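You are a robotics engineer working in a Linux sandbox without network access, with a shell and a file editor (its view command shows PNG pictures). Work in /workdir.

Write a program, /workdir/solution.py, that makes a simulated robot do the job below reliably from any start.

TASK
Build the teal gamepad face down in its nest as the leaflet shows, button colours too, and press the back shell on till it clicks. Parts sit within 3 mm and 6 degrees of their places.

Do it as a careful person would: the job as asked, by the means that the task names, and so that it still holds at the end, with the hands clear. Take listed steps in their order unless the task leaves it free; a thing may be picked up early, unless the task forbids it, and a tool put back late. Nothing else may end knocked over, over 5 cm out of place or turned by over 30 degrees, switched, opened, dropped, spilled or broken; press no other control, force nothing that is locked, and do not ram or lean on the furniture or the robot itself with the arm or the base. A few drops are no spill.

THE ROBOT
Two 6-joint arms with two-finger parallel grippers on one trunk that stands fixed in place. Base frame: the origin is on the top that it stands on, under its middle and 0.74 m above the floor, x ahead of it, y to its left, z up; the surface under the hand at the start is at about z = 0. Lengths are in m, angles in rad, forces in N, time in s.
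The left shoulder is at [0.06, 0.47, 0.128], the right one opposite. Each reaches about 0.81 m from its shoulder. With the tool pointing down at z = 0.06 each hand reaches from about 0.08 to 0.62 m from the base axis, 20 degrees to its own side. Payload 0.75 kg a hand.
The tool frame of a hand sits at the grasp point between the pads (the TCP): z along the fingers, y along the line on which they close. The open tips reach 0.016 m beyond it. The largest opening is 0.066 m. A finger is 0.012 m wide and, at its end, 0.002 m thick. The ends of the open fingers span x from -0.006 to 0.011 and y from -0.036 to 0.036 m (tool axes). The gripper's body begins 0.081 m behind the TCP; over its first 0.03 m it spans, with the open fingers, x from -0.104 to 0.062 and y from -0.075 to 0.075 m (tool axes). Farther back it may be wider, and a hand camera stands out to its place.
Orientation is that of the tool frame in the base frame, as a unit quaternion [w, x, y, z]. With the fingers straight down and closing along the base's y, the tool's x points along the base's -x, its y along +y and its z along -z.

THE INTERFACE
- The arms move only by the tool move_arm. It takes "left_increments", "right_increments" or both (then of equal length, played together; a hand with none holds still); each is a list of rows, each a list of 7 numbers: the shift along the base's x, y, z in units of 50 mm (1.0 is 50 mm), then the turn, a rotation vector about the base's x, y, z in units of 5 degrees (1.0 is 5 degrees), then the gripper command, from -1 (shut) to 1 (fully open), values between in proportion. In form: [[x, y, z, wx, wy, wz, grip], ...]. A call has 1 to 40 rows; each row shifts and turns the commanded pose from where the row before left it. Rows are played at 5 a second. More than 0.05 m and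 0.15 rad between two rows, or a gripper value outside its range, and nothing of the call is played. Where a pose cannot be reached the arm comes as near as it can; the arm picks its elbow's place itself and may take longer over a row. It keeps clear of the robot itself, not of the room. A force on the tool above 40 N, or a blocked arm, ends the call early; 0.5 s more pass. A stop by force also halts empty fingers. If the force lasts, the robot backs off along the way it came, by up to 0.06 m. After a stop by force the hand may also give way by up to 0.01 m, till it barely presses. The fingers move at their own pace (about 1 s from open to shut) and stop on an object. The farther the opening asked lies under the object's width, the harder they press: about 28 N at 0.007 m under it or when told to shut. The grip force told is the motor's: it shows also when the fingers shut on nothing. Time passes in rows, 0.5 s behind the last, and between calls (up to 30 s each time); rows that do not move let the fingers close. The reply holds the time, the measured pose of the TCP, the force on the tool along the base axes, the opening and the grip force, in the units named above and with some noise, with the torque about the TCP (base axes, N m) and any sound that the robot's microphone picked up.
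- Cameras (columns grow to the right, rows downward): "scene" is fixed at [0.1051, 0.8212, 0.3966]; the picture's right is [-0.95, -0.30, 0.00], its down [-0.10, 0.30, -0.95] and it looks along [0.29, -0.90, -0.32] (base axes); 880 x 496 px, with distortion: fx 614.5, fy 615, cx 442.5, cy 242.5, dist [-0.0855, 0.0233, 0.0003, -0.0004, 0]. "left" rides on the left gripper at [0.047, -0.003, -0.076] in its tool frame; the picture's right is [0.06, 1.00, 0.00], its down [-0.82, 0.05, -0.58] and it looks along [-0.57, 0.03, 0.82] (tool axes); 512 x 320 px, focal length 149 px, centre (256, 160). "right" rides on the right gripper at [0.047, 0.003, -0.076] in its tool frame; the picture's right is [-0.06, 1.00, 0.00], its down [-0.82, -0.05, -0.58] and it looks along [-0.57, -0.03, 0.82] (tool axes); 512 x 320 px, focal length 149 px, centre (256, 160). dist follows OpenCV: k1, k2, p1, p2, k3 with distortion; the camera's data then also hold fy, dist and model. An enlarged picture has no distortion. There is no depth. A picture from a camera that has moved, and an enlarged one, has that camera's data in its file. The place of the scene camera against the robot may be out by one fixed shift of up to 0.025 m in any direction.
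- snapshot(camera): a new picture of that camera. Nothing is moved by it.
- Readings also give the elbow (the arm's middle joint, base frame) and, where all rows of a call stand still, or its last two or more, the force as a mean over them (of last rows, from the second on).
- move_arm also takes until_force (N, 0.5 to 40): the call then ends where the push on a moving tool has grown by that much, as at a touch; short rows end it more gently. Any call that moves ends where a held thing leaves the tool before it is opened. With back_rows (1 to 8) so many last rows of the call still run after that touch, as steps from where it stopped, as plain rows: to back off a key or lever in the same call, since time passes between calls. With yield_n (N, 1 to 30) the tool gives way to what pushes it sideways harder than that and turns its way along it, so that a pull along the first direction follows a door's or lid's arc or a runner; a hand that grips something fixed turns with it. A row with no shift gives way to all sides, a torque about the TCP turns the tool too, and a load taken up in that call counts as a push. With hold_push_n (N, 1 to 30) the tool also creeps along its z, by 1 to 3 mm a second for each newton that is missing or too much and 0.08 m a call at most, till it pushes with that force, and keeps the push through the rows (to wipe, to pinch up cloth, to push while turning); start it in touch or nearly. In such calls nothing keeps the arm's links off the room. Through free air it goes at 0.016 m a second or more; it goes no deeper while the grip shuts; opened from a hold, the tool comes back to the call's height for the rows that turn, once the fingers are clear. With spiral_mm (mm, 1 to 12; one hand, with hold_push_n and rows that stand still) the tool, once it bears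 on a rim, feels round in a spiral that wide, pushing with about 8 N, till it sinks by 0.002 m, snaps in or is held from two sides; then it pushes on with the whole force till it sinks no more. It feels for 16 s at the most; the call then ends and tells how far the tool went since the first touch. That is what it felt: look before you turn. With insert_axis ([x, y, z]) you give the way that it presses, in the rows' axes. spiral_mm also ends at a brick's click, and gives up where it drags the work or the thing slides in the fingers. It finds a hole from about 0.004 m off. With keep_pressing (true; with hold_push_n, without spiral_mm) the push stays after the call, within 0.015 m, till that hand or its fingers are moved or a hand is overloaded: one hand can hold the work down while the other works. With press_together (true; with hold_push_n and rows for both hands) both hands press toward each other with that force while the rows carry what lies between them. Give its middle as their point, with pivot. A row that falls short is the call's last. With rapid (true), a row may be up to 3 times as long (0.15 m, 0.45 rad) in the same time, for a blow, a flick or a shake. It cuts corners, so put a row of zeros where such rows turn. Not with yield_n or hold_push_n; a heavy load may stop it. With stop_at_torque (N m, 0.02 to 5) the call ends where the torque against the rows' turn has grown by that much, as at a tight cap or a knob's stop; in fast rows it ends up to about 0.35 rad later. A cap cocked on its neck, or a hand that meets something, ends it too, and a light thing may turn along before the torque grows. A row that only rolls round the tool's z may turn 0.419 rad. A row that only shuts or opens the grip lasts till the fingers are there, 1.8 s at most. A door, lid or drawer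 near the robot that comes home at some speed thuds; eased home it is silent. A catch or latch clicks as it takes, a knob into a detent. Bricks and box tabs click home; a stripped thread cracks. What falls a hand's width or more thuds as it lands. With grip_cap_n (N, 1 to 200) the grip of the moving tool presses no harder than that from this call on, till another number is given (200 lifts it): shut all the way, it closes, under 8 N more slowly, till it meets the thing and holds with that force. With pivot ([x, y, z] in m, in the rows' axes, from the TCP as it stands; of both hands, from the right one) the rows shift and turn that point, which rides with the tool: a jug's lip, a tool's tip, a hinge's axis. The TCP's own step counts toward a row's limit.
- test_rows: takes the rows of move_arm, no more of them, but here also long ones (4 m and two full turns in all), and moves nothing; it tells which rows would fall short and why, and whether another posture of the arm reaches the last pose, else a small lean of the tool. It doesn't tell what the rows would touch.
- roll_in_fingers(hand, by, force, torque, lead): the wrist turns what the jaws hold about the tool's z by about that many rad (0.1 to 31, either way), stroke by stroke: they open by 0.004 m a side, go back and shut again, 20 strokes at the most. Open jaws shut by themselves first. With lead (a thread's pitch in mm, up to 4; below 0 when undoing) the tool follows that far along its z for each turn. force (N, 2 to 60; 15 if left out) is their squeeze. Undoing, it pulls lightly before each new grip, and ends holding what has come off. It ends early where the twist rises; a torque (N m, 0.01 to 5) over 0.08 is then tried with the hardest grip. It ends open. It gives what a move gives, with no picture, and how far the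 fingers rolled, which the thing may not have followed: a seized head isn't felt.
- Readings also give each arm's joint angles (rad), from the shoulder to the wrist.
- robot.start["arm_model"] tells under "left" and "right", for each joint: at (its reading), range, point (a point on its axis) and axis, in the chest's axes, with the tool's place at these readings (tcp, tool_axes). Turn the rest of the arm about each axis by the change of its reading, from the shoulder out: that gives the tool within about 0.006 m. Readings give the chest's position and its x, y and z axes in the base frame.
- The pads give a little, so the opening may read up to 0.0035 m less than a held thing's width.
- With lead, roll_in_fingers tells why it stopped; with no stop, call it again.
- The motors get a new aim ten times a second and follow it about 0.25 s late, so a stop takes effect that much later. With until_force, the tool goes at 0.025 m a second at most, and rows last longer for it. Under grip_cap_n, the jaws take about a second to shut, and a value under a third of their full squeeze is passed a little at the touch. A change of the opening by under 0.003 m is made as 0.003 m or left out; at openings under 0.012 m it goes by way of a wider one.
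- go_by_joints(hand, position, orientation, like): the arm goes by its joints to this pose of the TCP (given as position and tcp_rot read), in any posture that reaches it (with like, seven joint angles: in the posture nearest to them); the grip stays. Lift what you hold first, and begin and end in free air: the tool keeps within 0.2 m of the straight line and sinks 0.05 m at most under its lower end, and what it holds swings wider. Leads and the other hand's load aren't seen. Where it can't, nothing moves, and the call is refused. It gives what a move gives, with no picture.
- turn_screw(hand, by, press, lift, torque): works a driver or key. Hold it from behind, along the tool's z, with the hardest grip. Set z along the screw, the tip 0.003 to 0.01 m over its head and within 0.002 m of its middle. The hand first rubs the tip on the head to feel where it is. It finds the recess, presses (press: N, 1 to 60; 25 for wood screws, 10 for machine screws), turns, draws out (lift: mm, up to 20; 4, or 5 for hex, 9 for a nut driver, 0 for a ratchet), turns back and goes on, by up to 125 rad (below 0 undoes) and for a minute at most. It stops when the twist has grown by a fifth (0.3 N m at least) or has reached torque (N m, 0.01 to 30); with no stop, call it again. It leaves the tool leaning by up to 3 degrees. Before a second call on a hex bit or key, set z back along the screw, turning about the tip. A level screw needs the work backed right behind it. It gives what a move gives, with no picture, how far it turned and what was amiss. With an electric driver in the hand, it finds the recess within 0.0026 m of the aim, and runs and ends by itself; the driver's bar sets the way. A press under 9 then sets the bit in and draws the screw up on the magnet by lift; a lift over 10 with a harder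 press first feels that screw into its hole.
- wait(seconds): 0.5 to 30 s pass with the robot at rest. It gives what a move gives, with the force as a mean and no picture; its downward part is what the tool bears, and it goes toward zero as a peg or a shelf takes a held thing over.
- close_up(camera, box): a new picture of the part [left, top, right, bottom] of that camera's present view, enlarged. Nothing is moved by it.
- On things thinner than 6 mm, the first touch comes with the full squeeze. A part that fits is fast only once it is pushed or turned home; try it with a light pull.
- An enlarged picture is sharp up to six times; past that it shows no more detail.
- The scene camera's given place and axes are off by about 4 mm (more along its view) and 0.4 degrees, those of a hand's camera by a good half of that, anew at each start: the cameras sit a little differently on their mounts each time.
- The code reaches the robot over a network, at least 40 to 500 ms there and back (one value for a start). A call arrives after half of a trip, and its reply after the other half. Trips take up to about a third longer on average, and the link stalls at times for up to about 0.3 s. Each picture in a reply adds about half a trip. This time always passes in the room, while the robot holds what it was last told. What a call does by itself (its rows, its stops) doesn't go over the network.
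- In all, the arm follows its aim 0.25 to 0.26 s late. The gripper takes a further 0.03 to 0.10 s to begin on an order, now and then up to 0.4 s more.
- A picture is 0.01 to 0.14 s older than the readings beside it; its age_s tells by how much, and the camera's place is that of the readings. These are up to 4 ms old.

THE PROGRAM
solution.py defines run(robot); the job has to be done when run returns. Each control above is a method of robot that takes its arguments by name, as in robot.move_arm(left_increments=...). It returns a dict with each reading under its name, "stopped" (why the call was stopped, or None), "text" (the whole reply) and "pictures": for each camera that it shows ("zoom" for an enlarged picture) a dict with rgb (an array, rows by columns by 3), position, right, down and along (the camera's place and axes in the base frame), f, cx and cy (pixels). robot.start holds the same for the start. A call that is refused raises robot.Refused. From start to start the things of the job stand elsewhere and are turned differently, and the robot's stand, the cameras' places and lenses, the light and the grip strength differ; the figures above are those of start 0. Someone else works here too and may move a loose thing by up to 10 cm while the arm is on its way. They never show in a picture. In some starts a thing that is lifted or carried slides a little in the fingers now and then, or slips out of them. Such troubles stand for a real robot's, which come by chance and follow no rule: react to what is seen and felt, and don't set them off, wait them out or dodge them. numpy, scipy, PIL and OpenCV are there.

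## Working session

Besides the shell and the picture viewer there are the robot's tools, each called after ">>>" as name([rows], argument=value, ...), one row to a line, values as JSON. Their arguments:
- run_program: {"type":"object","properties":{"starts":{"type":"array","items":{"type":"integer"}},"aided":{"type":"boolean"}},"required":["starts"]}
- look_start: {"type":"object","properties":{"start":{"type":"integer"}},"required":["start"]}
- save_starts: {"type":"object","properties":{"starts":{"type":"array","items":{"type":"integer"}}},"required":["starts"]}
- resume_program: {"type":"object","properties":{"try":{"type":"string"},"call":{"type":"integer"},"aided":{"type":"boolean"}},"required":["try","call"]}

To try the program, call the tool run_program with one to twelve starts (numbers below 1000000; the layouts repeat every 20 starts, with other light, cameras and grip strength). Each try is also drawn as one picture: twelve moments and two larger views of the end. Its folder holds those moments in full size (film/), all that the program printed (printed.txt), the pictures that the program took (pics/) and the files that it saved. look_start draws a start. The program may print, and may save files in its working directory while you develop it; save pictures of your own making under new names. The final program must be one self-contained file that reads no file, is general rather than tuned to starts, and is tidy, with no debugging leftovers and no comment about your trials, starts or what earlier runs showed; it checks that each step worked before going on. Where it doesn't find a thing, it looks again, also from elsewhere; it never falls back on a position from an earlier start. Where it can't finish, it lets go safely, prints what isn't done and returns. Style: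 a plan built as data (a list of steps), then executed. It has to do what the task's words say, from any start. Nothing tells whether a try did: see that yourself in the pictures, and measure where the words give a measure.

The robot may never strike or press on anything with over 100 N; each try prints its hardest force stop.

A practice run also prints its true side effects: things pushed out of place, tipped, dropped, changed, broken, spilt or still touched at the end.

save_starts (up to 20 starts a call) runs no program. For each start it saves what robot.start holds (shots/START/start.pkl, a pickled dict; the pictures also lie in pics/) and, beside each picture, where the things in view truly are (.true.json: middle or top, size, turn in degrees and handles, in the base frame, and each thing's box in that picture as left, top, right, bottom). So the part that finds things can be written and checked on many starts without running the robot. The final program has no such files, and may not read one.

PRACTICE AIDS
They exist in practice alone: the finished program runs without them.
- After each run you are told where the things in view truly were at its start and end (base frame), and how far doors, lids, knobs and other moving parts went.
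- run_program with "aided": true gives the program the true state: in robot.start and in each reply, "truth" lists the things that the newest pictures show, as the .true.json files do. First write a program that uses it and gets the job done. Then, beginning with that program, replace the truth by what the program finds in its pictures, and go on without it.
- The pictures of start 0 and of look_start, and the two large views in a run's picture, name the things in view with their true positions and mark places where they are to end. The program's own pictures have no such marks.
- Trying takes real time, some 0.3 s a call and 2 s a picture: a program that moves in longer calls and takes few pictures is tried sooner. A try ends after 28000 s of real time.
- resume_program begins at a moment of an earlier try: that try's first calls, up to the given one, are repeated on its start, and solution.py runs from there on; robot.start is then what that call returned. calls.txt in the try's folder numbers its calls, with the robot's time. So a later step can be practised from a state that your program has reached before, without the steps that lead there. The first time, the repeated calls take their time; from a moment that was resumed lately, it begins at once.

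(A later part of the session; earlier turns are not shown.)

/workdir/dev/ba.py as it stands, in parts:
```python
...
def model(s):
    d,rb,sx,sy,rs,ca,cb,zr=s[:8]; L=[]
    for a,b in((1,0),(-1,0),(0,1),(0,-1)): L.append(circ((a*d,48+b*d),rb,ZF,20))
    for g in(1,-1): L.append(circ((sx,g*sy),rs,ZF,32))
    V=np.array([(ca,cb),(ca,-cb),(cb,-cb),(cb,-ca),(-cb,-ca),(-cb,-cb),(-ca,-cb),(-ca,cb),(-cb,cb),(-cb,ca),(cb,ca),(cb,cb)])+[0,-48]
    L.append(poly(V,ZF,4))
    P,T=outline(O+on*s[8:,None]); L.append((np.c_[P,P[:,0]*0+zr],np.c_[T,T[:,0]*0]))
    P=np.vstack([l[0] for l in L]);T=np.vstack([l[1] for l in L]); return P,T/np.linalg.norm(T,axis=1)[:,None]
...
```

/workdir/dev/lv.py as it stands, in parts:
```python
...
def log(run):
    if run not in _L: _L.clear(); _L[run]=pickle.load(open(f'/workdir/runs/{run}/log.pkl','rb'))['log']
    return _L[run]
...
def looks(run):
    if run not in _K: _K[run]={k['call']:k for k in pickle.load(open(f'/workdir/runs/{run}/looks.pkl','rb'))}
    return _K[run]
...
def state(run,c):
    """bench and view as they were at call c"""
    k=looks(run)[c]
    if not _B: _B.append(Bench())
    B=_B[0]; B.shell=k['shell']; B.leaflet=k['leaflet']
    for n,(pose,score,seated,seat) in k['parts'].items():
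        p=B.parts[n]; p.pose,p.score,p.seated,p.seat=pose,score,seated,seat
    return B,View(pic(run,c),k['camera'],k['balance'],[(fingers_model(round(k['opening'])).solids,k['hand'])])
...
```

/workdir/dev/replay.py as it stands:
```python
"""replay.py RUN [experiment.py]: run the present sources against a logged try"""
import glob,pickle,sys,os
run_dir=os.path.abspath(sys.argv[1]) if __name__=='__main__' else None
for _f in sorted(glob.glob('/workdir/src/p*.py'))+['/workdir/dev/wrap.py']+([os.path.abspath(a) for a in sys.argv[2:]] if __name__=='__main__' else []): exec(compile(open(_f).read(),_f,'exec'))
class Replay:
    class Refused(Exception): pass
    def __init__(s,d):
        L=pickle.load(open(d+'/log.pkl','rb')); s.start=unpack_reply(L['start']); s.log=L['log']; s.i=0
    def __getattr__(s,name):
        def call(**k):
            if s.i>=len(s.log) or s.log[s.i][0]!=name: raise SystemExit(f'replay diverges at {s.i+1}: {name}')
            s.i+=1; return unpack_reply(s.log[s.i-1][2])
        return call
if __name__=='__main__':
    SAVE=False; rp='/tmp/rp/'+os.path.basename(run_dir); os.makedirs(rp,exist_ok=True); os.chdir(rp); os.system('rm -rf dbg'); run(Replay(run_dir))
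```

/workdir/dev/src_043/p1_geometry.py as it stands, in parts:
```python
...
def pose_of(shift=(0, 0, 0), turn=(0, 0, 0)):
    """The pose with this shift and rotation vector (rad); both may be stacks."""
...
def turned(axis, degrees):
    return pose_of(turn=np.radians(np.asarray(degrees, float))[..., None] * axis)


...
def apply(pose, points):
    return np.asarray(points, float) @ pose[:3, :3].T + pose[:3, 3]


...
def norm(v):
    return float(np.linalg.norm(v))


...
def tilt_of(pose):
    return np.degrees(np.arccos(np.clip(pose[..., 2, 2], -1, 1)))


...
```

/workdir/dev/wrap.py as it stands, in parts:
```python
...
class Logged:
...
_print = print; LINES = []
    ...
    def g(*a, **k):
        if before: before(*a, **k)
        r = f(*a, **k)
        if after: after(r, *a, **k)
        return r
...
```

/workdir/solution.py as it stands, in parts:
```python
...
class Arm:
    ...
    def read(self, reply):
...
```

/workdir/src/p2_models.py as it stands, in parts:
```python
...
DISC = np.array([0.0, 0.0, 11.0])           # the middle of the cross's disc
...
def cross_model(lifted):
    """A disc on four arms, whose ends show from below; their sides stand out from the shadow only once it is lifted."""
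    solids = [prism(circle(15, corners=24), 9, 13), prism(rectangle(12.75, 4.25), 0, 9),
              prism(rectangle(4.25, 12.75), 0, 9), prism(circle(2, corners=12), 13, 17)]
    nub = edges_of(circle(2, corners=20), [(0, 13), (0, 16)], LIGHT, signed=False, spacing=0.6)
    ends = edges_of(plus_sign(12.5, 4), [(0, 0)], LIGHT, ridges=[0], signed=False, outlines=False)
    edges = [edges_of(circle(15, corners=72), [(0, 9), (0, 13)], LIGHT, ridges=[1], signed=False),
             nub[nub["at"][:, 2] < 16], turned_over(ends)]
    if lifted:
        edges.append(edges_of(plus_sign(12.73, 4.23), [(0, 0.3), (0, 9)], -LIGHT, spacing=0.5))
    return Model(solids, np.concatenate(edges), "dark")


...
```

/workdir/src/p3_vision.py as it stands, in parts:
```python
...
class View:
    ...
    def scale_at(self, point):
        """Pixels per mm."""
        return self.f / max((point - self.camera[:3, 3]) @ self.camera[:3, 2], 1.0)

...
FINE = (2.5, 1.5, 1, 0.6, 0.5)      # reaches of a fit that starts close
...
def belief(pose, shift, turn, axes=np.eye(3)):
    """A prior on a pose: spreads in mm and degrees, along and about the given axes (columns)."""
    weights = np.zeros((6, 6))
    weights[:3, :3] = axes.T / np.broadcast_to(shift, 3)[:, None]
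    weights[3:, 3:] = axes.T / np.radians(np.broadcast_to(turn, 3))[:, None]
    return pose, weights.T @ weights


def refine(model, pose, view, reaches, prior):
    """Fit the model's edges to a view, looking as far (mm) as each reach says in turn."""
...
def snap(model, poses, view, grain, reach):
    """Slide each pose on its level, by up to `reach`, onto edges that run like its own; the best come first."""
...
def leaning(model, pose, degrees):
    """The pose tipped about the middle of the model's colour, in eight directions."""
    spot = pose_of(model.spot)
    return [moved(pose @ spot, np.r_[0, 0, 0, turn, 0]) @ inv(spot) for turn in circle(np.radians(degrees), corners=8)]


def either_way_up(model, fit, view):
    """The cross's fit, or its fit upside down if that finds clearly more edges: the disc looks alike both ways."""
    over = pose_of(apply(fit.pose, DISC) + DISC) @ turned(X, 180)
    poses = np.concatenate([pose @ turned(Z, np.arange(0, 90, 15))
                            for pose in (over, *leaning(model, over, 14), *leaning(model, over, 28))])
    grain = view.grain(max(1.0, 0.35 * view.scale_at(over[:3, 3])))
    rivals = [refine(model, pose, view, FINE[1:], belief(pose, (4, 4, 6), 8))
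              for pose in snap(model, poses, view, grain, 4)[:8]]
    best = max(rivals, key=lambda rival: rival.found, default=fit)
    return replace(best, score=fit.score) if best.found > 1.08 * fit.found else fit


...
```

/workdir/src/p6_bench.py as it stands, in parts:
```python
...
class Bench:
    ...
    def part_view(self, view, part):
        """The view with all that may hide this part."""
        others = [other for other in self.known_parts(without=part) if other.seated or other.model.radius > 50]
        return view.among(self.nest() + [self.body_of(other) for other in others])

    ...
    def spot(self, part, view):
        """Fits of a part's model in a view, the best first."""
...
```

View /workdir/v/a.png

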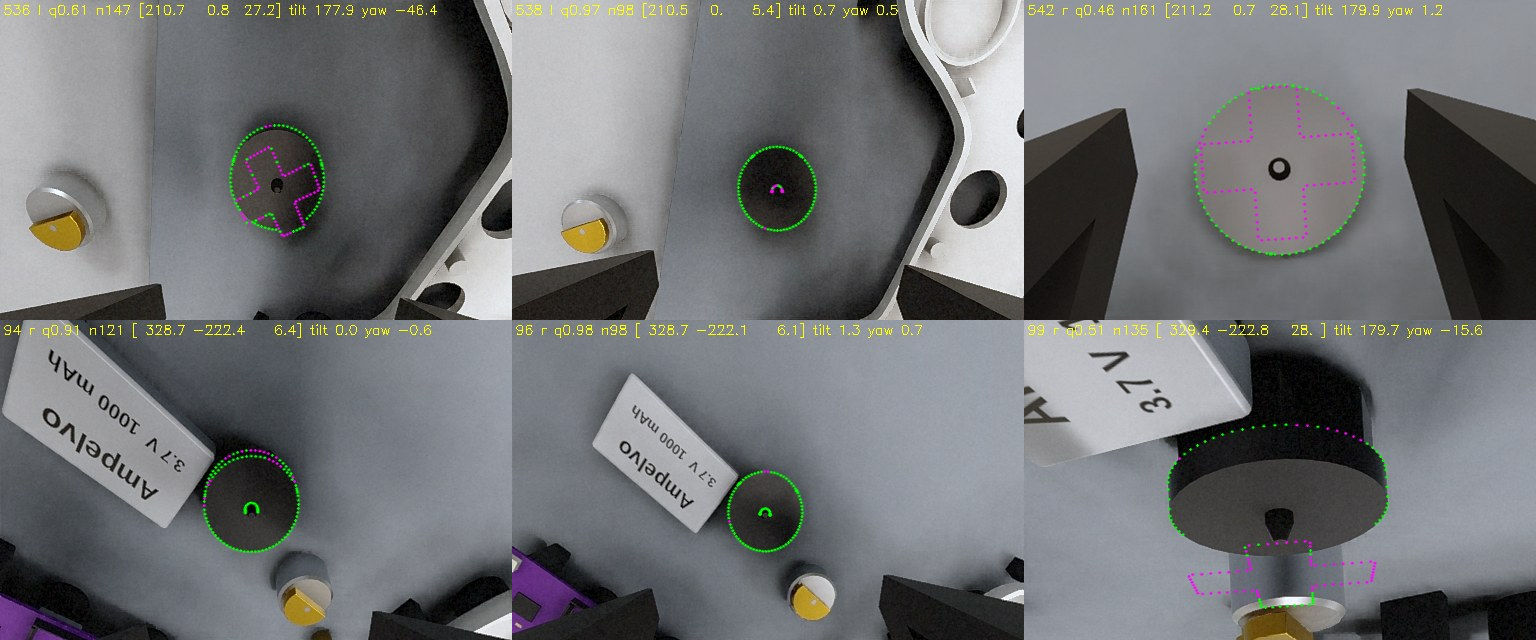

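```bash
cd /workdir/dev; cat lv.py; nproc; grep -n "class Fit" -A16 ../src/p3_vision.py; cat c10.py | head -30
```

```text
from replay import *
from replay import _print
sys.path.insert(0,'/workdir')
_L={}
def log(run):
    if run not in _L: _L.clear(); _L[run]=pickle.load(open(f'/workdir/runs/{run}/log.pkl','rb'))['log']
    return _L[run]
def pic(run,c): return unpack_reply(log(run)[c-1][2])['pictures']['zoom']
def kept(run,test=lambda k:True):
    for k in pickle.load(open(f'/workdir/runs/{run}/keep.pkl','rb')):
        if test(k): yield k,View(pic(run,k['call']),k['camera'],k['balance'],[(fingers_model(round(k['opening'])).solids,k['hand'])])
def sheet(ims,cols=3,scale=1):
    ims=[cv2.resize(i,None,fx=scale,fy=scale,interpolation=cv2.INTER_AREA) for i in ims]; ims+=[ims[0]*0]*(-len(ims)%cols)
    if os.path.exists('/workdir/v/a.png'): os.remove('/workdir/v/a.png')
    cv2.imwrite('/workdir/v/a.png',np.vstack([np.hstack(ims[k:k+cols]) for k in range(0,len(ims),cols)]))

_K={}
def looks(run):
    if run not in _K: _K[run]={k['call']:k for k in pickle.load(open(f'/workdir/runs/{run}/looks.pkl','rb'))}
    return _K[run]
_B=[]
def state(run,c):
    """bench and view as they were at call c"""
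    k=looks(run)[c]
    if not _B: _B.append(Bench())
    B=_B[0]; B.shell=k['shell']; B.leaflet=k['leaflet']
    for n,(pose,score,seated,seat) in k['parts'].items():
        p=B.parts[n]; p.pose,p.score,p.seated,p.seat=pose,score,seated,seat
    return B,View(pic(run,c),k['camera'],k['balance'],[(fingers_model(round(k['opening'])).solids,k['hand'])])
def builder(run,c):
    class R: start=unpack_reply(pickle.load(open(f'/workdir/runs/{run}/log.pkl','rb'))['start'])
    b=Builder(R); B,v=state(run,c); b.bench=B
    for k in sorted(looks(run)):
        if k<=c:
            L=looks(run)[k]; a=[a for a in b.arms if a.side==L['arm']][0]
            a.offsets,a.mount,a.angles,a.opening,a.grip=L['offsets'],L['mount'],L['angles'],L['opening'],L['grip']
    return b,v
2
192:class Fit:
193-    pose: np.ndarray
194-    quality: float = 0.0    # the share of the edges in view that were found where the model has them
195-    count: int = 0          # edge samples in view
196-    score: float = 0.0      # the quality, together with how well the colour fits
197-
198-    @property
199-    def found(self):
200-        return self.quality * self.count
201-
202-
203-def belief(pose, shift, turn, axes=np.eye(3)):
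204-    """A prior on a pose: spreads in mm and degrees, along and about the given axes (columns)."""
205-    weights = np.zeros((6, 6))
206-    weights[:3, :3] = axes.T / np.broadcast_to(shift, 3)[:, None]
207-    weights[3:, 3:] = axes.T / np.radians(np.broadcast_to(turn, 3))[:, None]
208-    return pose, weights.T @ weights
"""collect (view, base fit, flipped?) for the either-side test"""
from lv import *
from lv import _print
import replay, json; replay.refine=refine=replay._refine
out=[]; half=int(os.environ['H'])
if half==0:
    B=Bench(); B.shell=pose_of((350,50,0))
    for c,h in (('red','far'),('yellow','left'),('blue','near'),('green','right')):
        p=B.parts[c+' button']; p.seat=pose_of((*BUTTON_HOLES[h],FLOOR-STEM_LENGTH)); p.seated=True; p.pose=B.shell@p.seat
    p=B.parts['cross']; p.fallen=True
    for n,j,cam in pickle.load(open('/tmp/flip0.pkl','rb')):
        v=View(j,cam,np.ones(3),[]); t=time.time()
        fits=[f for f in B.spot(p,v) if norm(apply(f.pose,p.model.middle)[:2]-((345,75) if n<330 else (350,2)))<30]
        if fits: out.append((f'30100:{n}',True,B.part_view(v,p),fits[0])); _print(n,ps(fits[0].pose),round(fits[0].score,2),round(time.time()-t),flush=True)
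else:
  for d in sorted(glob.glob('/workdir/runs/04[024]*/looks.pkl')+glob.glob('/workdir/runs/034*/looks.pkl')):
    run=d.split('/')[-2]; cur=None
    for l in open(f'/workdir/runs/{run}/dev.txt').read().split('\n'):
        if '=====' in l: cur=l.split('===== ')[1]
        if cur=='cross' and ('located' in l or 'sits_right' in l):
            c=int(l[1:].split()[0])
            if c not in looks(run): continue
            B,v=state(run,c); p=B.parts['cross']; p.fallen=True
            fits=[f for f in B.spot(p,v) if norm(apply(f.pose,p.model.middle)-apply(p.pose,p.model.middle))<30]
            if fits and fits[0].score>0.5: out.append((f'{run[9:]}:{c}',False,B.part_view(v,p),fits[0]))
            if fits and tilt_of(fits[0].pose)>25: _print(run,c,ps(fits[0].pose),round(fits[0].score,2),flush=True)
for o in out: o[2].blurs={}
pickle.dump(out,open(f'/tmp/side{half}.pkl','wb')); _print(len(out))
```

```bash
cd /workdir/dev; ls /tmp/side*.pkl; cat > c12.py <<'EOF'
from lv import *
from lv import _print
import replay; replay.refine=refine=replay._refine
M=cross_model(False); half=int(os.environ['H'])
def flipped(model,fit,view):
    over = pose_of(apply(fit.pose, DISC) + DISC) @ turned(X, 180)
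    poses = np.concatenate([pose @ turned(Z, np.arange(0, 90, 15)) for pose in (over, *leaning(model, over, 14), *leaning(model, over, 28))])
    grain = view.grain(max(1.0, 0.35 * view.scale_at(over[:3, 3])))
    return [refine(model, pose, view, FINE[1:], belief(pose, (4, 4, 6), 8)) for pose in snap(model, poses, view, grain, 4)[:8]]
data=[]
if half==0:
    data=pickle.load(open('/tmp/side0.pkl','rb'))+pickle.load(open('/tmp/side1.pkl','rb'))
else:
    for s in (100,103,106,109,112,117):
        run=f'046_start{s}'
        for c,k in looks(run).items():
            if k['who']!='confirm' or k['parts']['cross'][0] is None: continue
            t=[x for x in log(run)[c-1][2].get('truth') or [] if 'cross' in x['name']]
            if not t: continue
            B,v=state(run,c); p=B.parts['cross']
            if norm(apply(p.pose,p.model.middle)[:2]-np.array(t[0]['centre'][:2])*1000)>25: continue
            if t[0]['tilt']<5 and c>300 and c not in (536,538,546,548,550): continue
            p.fallen=t[0]['tilt']>5
            fits=[f for f in B.spot(p,v) if norm(apply(f.pose,p.model.middle)-apply(p.pose,p.model.middle))<30]
            if fits: data.append((f'{s}:{c}',t[0]['tilt'],B.part_view(v,p),fits[0]))
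out=[]
for name,flip,v,f in data:
    r=flipped(M,f,v); g=max(r,key=lambda x:x.found,default=f)
    out.append((name,flip,f,r))
    if flip or g.found>0.95*f.found: _print(name,flip,f"t{tilt_of(f.pose):.0f} s{f.score:.2f} q{f.quality:.2f} f{f.found:.0f} | t{tilt_of(g.pose):.0f} q{g.quality:.2f} f{g.found:.0f} r{g.found/f.found:.2f}",flush=True)
_print(len(out))
EOF
(H=0 timeout 500 python3 c12.py > /tmp/c12_0.txt 2>&1 &) ; H=1 timeout 500 python3 c12.py > /tmp/c12_1.txt 2>&1; sleep 5; cat /tmp/c12_0.txt /tmp/c12_1.txt
```

```text
/tmp/side0.pkl
/tmp/side1.pkl
30100:272 True t7 s0.80 q0.81 f83 | t159 q0.71 f111 r1.34
30100:274 True t33 s0.76 q0.81 f80 | t164 q0.67 f108 r1.35
30100:279 True t167 s0.80 q0.85 f137 | t165 q0.84 f136 r0.99
30100:282 True t166 s0.63 q0.68 f99 | t165 q0.79 f114 r1.16
30100:286 True t166 s0.72 q0.78 f110 | t166 q0.78 f110 r1.00
30100:289 True t164 s0.78 q0.83 f122 | t167 q0.86 f126 r1.03
30100:291 True t165 s0.71 q0.74 f106 | t162 q0.75 f107 r1.01
30100:293 True t30 s0.55 q0.58 f72 | t160 q0.70 f103 r1.43
30100:296 True t161 s0.74 q0.78 f118 | t165 q0.80 f121 r1.02
30100:300 True t163 s0.80 q0.86 f104 | t163 q0.87 f105 r1.01
30100:335 True t1 s0.78 q0.82 f96 | t168 q0.74 f110 r1.15
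30100:336 True t3 s0.83 q0.82 f95 | t175 q0.74 f112 r1.18
30100:378 True t179 s0.85 q0.90 f96 | t178 q0.90 f120 r1.25
311:227 False t1 s0.91 q1.00 f97 | t176 q0.59 f93 r0.96
10266:190 False t1 s0.94 q0.99 f107 | t171 q0.69 f111 r1.03
85
100:88 0 t2 s0.25 q0.26 f26 | t165 q0.27 f44 r1.72
100:146 0 t2 s0.81 q0.91 f88 | t162 q0.56 f89 r1.01
100:148 0 t2 s0.39 q0.43 f53 | t151 q0.47 f74 r1.39
103:91 165 t1 s0.36 q0.34 f42 | t170 q0.65 f95 r2.28
103:95 165 t5 s0.40 q0.36 f44 | t165 q0.80 f122 r2.76
103:97 165 t9 s0.72 q0.82 f91 | t166 q0.88 f142 r1.57
103:99 165 t4 s0.33 q0.29 f36 | t170 q0.61 f89 r2.46
103:124 76 t75 s0.79 q0.84 f107 | t159 q0.57 f78 r0.74
103:128 76 t33 s0.41 q0.42 f53 | t152 q0.41 f62 r1.18
103:201 0 t1 s0.21 q0.15 f18 | t169 q0.35 f49 r2.80
103:232 1 t0 s0.87 q0.88 f81 | t160 q0.40 f55 r0.67
103:234 1 t6 s0.78 q0.88 f78 | t158 q0.38 f53 r0.68
103:236 1 t3 s0.99 q1.00 f93 | t175 q0.51 f73 r0.79
106:183 76 t35 s0.25 q0.26 f30 | t151 q0.47 f63 r2.10
106:185 76 t16 s0.22 q0.29 f33 | t159 q0.32 f50 r1.53
106:187 76 t2 s0.24 q0.21 f19 | t166 q0.17 f23 r1.26
106:194 76 t4 s0.39 q0.35 f41 | t145 q0.48 f65 r1.57
106:196 76 t3 s0.29 q0.29 f26 | t155 q0.33 f48 r1.84
106:198 76 t6 s0.42 q0.43 f55 | t149 q0.47 f63 r1.15
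106:303 76 t1 s0.43 q0.40 f48 | t165 q0.45 f69 r1.45
106:305 76 t1 s0.28 q0.25 f25 | t156 q0.33 f48 r1.95
106:307 76 t77 s0.77 q0.86 f110 | t172 q0.36 f53 r0.48
106:331 76 t3 s0.37 q0.35 f34 | t170 q0.32 f49 r1.46
106:335 76 t6 s0.38 q0.33 f41 | t162 q0.47 f64 r1.57
106:368 76 t18 s0.55 q0.59 f72 | t152 q0.53 f81 r1.12
106:370 76 t6 s0.42 q0.41 f39 | t167 q0.51 f77 r1.96
106:424 76 t76 s0.79 q0.86 f110 | t149 q0.57 f77 r0.70
106:426 76 t5 s0.44 q0.46 f45 | t165 q0.50 f77 r1.71
106:428 76 t17 s0.45 q0.50 f46 | t154 q0.52 f78 r1.69
106:538 0 t1 s0.87 q0.97 f95 | t179 q0.68 f109 r1.16
112:96 0 t1 s0.86 q0.98 f96 | t164 q0.66 f105 r1.09
117:92 39 t38 s0.81 q0.88 f98 | t164 q0.52 f84 r0.86
117:94 39 t39 s0.83 q0.88 f108 | t168 q0.42 f65 r0.60
117:96 39 t37 s0.77 q0.84 f98 | t163 q0.41 f63 r0.64
117:164 0 t13 s0.54 q0.57 f68 | t167 q0.43 f67 r0.98
78
```

```bash
cd /workdir; python3 - <<'EOF'
p='src/p3_vision.py'; s=open(p).read()
old="    return replace(best, score=fit.score) if best.found > 1.08 * fit.found else fit\n"
new="    flipped = best.found > 1.08 * fit.found and best.quality > fit.quality - 0.2\n    return replace(best, score=fit.score) if flipped else fit\n"
assert old in s; open(p,'w').write(s.replace(old,new))
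p='src/p2_models.py'; s=open(p).read()
old='"""A disc on four arms, whose ends show from below; their sides stand out from the shadow only once it is lifted."""'
new='"""A disc on four arms; their ends show from below, their sides only once it is lifted out of its shadow."""'
assert old in s; open(p,'w').write(s.replace(old,new))
EOF
dev/build.sh final; awk 'length>120{print FILENAME": "FNR}' solution.py; python3 -m pyflakes solution.py 2>&1 | head; wc -l solution.py; sed -n 1,40p solution.py; grep -n "open(\|pickle\|truth\|TODO\|debug" solution.py; diff dev/solution_045.py solution.py; cp -r src dev/src_047
```

```text
python3.13: No module named pyflakes
2313 solution.py
"""Build the teal gamepad in its nest, as its leaflet shows.

Lengths are in mm. A pose is a 4x4 matrix in the base frame. Every part has a small
model (convex pieces and edges) that is fitted to enlarged hand camera pictures. The
arms are calibrated on the front shell, grasps are planned against a height map of the
bench, and each part is measured in the fingers before it is set in and checked after.
"""
from copy import copy
from dataclasses import dataclass, replace
from functools import lru_cache
from itertools import chain, permutations, product, takewhile

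import cv2
import numpy as np
from scipy.interpolate import CubicSpline
from scipy.optimize import least_squares
from scipy.spatial import ConvexHull
from scipy.spatial.transform import Rotation

X, Y, Z = np.eye(3)


class Trouble(Exception):
    """A step did not work out; the message says how."""


# ----------------------------------------------------------------------------- geometry

def pose_of(shift=(0, 0, 0), turn=(0, 0, 0)):
    """The pose with this shift and rotation vector (rad); both may be stacks."""
    shift, turn = np.broadcast_arrays(np.asarray(shift, float), np.asarray(turn, float))
    pose = np.zeros(shift.shape[:-1] + (4, 4))
    turns = Rotation.from_rotvec(turn.reshape(-1, 3).copy()).as_matrix()
    pose[..., :3, :3] = turns.reshape(shift.shape[:-1] + (3, 3))
    pose[..., :3, 3] = shift
    pose[..., 3, 3] = 1
    return pose


def turned(axis, degrees):
239a240
> DISC = np.array([0.0, 0.0, 11.0])           # the middle of the cross's disc
315c316
<     """A disc on four arms; the arms stand out from their shadow only once it is lifted."""
---
>     """A disc on four arms; their ends show from below, their sides only once it is lifted out of its shadow."""
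318a320
>     ends = edges_of(plus_sign(12.5, 4), [(0, 0)], LIGHT, ridges=[0], signed=False, outlines=False)
320c322
<              nub[nub["at"][:, 2] < 16]]
---
>              nub[nub["at"][:, 2] < 16], turned_over(ends)]
745a748,760
> def either_way_up(model, fit, view):
>     """The cross's fit, or its fit upside down if that finds clearly more edges: the disc looks alike both ways."""
>     over = pose_of(apply(fit.pose, DISC) + DISC) @ turned(X, 180)
>     poses = np.concatenate([pose @ turned(Z, np.arange(0, 90, 15))
>                             for pose in (over, *leaning(model, over, 14), *leaning(model, over, 28))])
>     grain = view.grain(max(1.0, 0.35 * view.scale_at(over[:3, 3])))
>     rivals = [refine(model, pose, view, FINE[1:], belief(pose, (4, 4, 6), 8))
>               for pose in snap(model, poses, view, grain, 4)[:8]]
>     best = max(rivals, key=lambda rival: rival.found, default=fit)
>     flipped = best.found > 1.08 * fit.found and best.quality > fit.quality - 0.2
>     return replace(best, score=fit.score) if flipped else fit
> 
> 
1232d1246
<     steepest: float = 180       # the greatest tilt in which it is looked for; a dark disc looks alike from below
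1239c1253
<     doubted: bool = False       # something has fallen since it was seen in its seat
---
>     doubted: bool = False       # something has fallen or jammed since it was seen in its seat
1282c1296,1298
<     cross_grips = [Grip(30, (0, 0, 11), (-45, -15, -15), depth=2.5), Grip(30, (0, 0, 10), (-20, -15, -10), handicap=4)]
---
>     cross_grips = [Grip(30, DISC, (-45, -15, -15), depth=2.5), Grip(30, (0, 0, 10), (-20, -15, -10), handicap=4),
>                    Grip(25.5, (0, 0, 7), (115, 180, 245), (0, 90, 180, 270)),
>                    Grip(30, (0, 0, 12.5), (115, 180, 245), handicap=3)]
1284c1300
<                       pose_of((*CROSS_HOLE, FLOOR - STEM_LENGTH)), lifted=cross_model(True), steepest=100))
---
>                       pose_of((*CROSS_HOLE, FLOOR - STEM_LENGTH)), lifted=cross_model(True)))
1598a1615,1619
>     def doubt(self):
>         """Mark the parts in their seats for another look."""
>         for part in self.parts.values():
>             part.doubted = part.seated
> 
1677,1678c1698
<             sight = unit(view.point_at(pixel, 0) - view.camera[:3, 3])
<             poses = poses[(abs(poses[:, :3, 2] @ sight) > 0.45) & (tilt_of(poses) <= part.steepest)]
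---
>             poses = poses[abs(poses[:, :3, 2] @ unit(view.point_at(pixel, 0) - view.camera[:3, 3])) > 0.45]
1716a1737,1738
>         if part.lifted and part.fallen:
>             fit = either_way_up(model, fit, self.part_view(view, part))
1718,1719c1740,1742
<         pose = spun_like(pose, part.pose) if part.lifted else view.right_way_round(model, pose, part.fallen)
<         return replace(fit, pose=pose)
---
>         if part.lifted and tilt_of(pose) < 45:
>             pose = spun_like(pose, part.pose)
>         return replace(fit, pose=view.right_way_round(model, pose, part.fallen))
2017c2040
<         if part.lifted:
---
>         if part.lifted and clears_bench(hold.grasp):
2120a2144
>         self.bench.doubt()
2161c2185
<         """See that the earlier parts still sit right, where a fall may have upset them; set them in anew if not."""
---
>         """See that the earlier parts still sit right, where there is cause for doubt; set them in anew if not."""
2181,2182c2205
<                     for part in self.bench.parts.values():
<                         part.doubted = part.seated
---
>                     self.bench.doubt()
2238a2262
>         self.bench.doubt()
```

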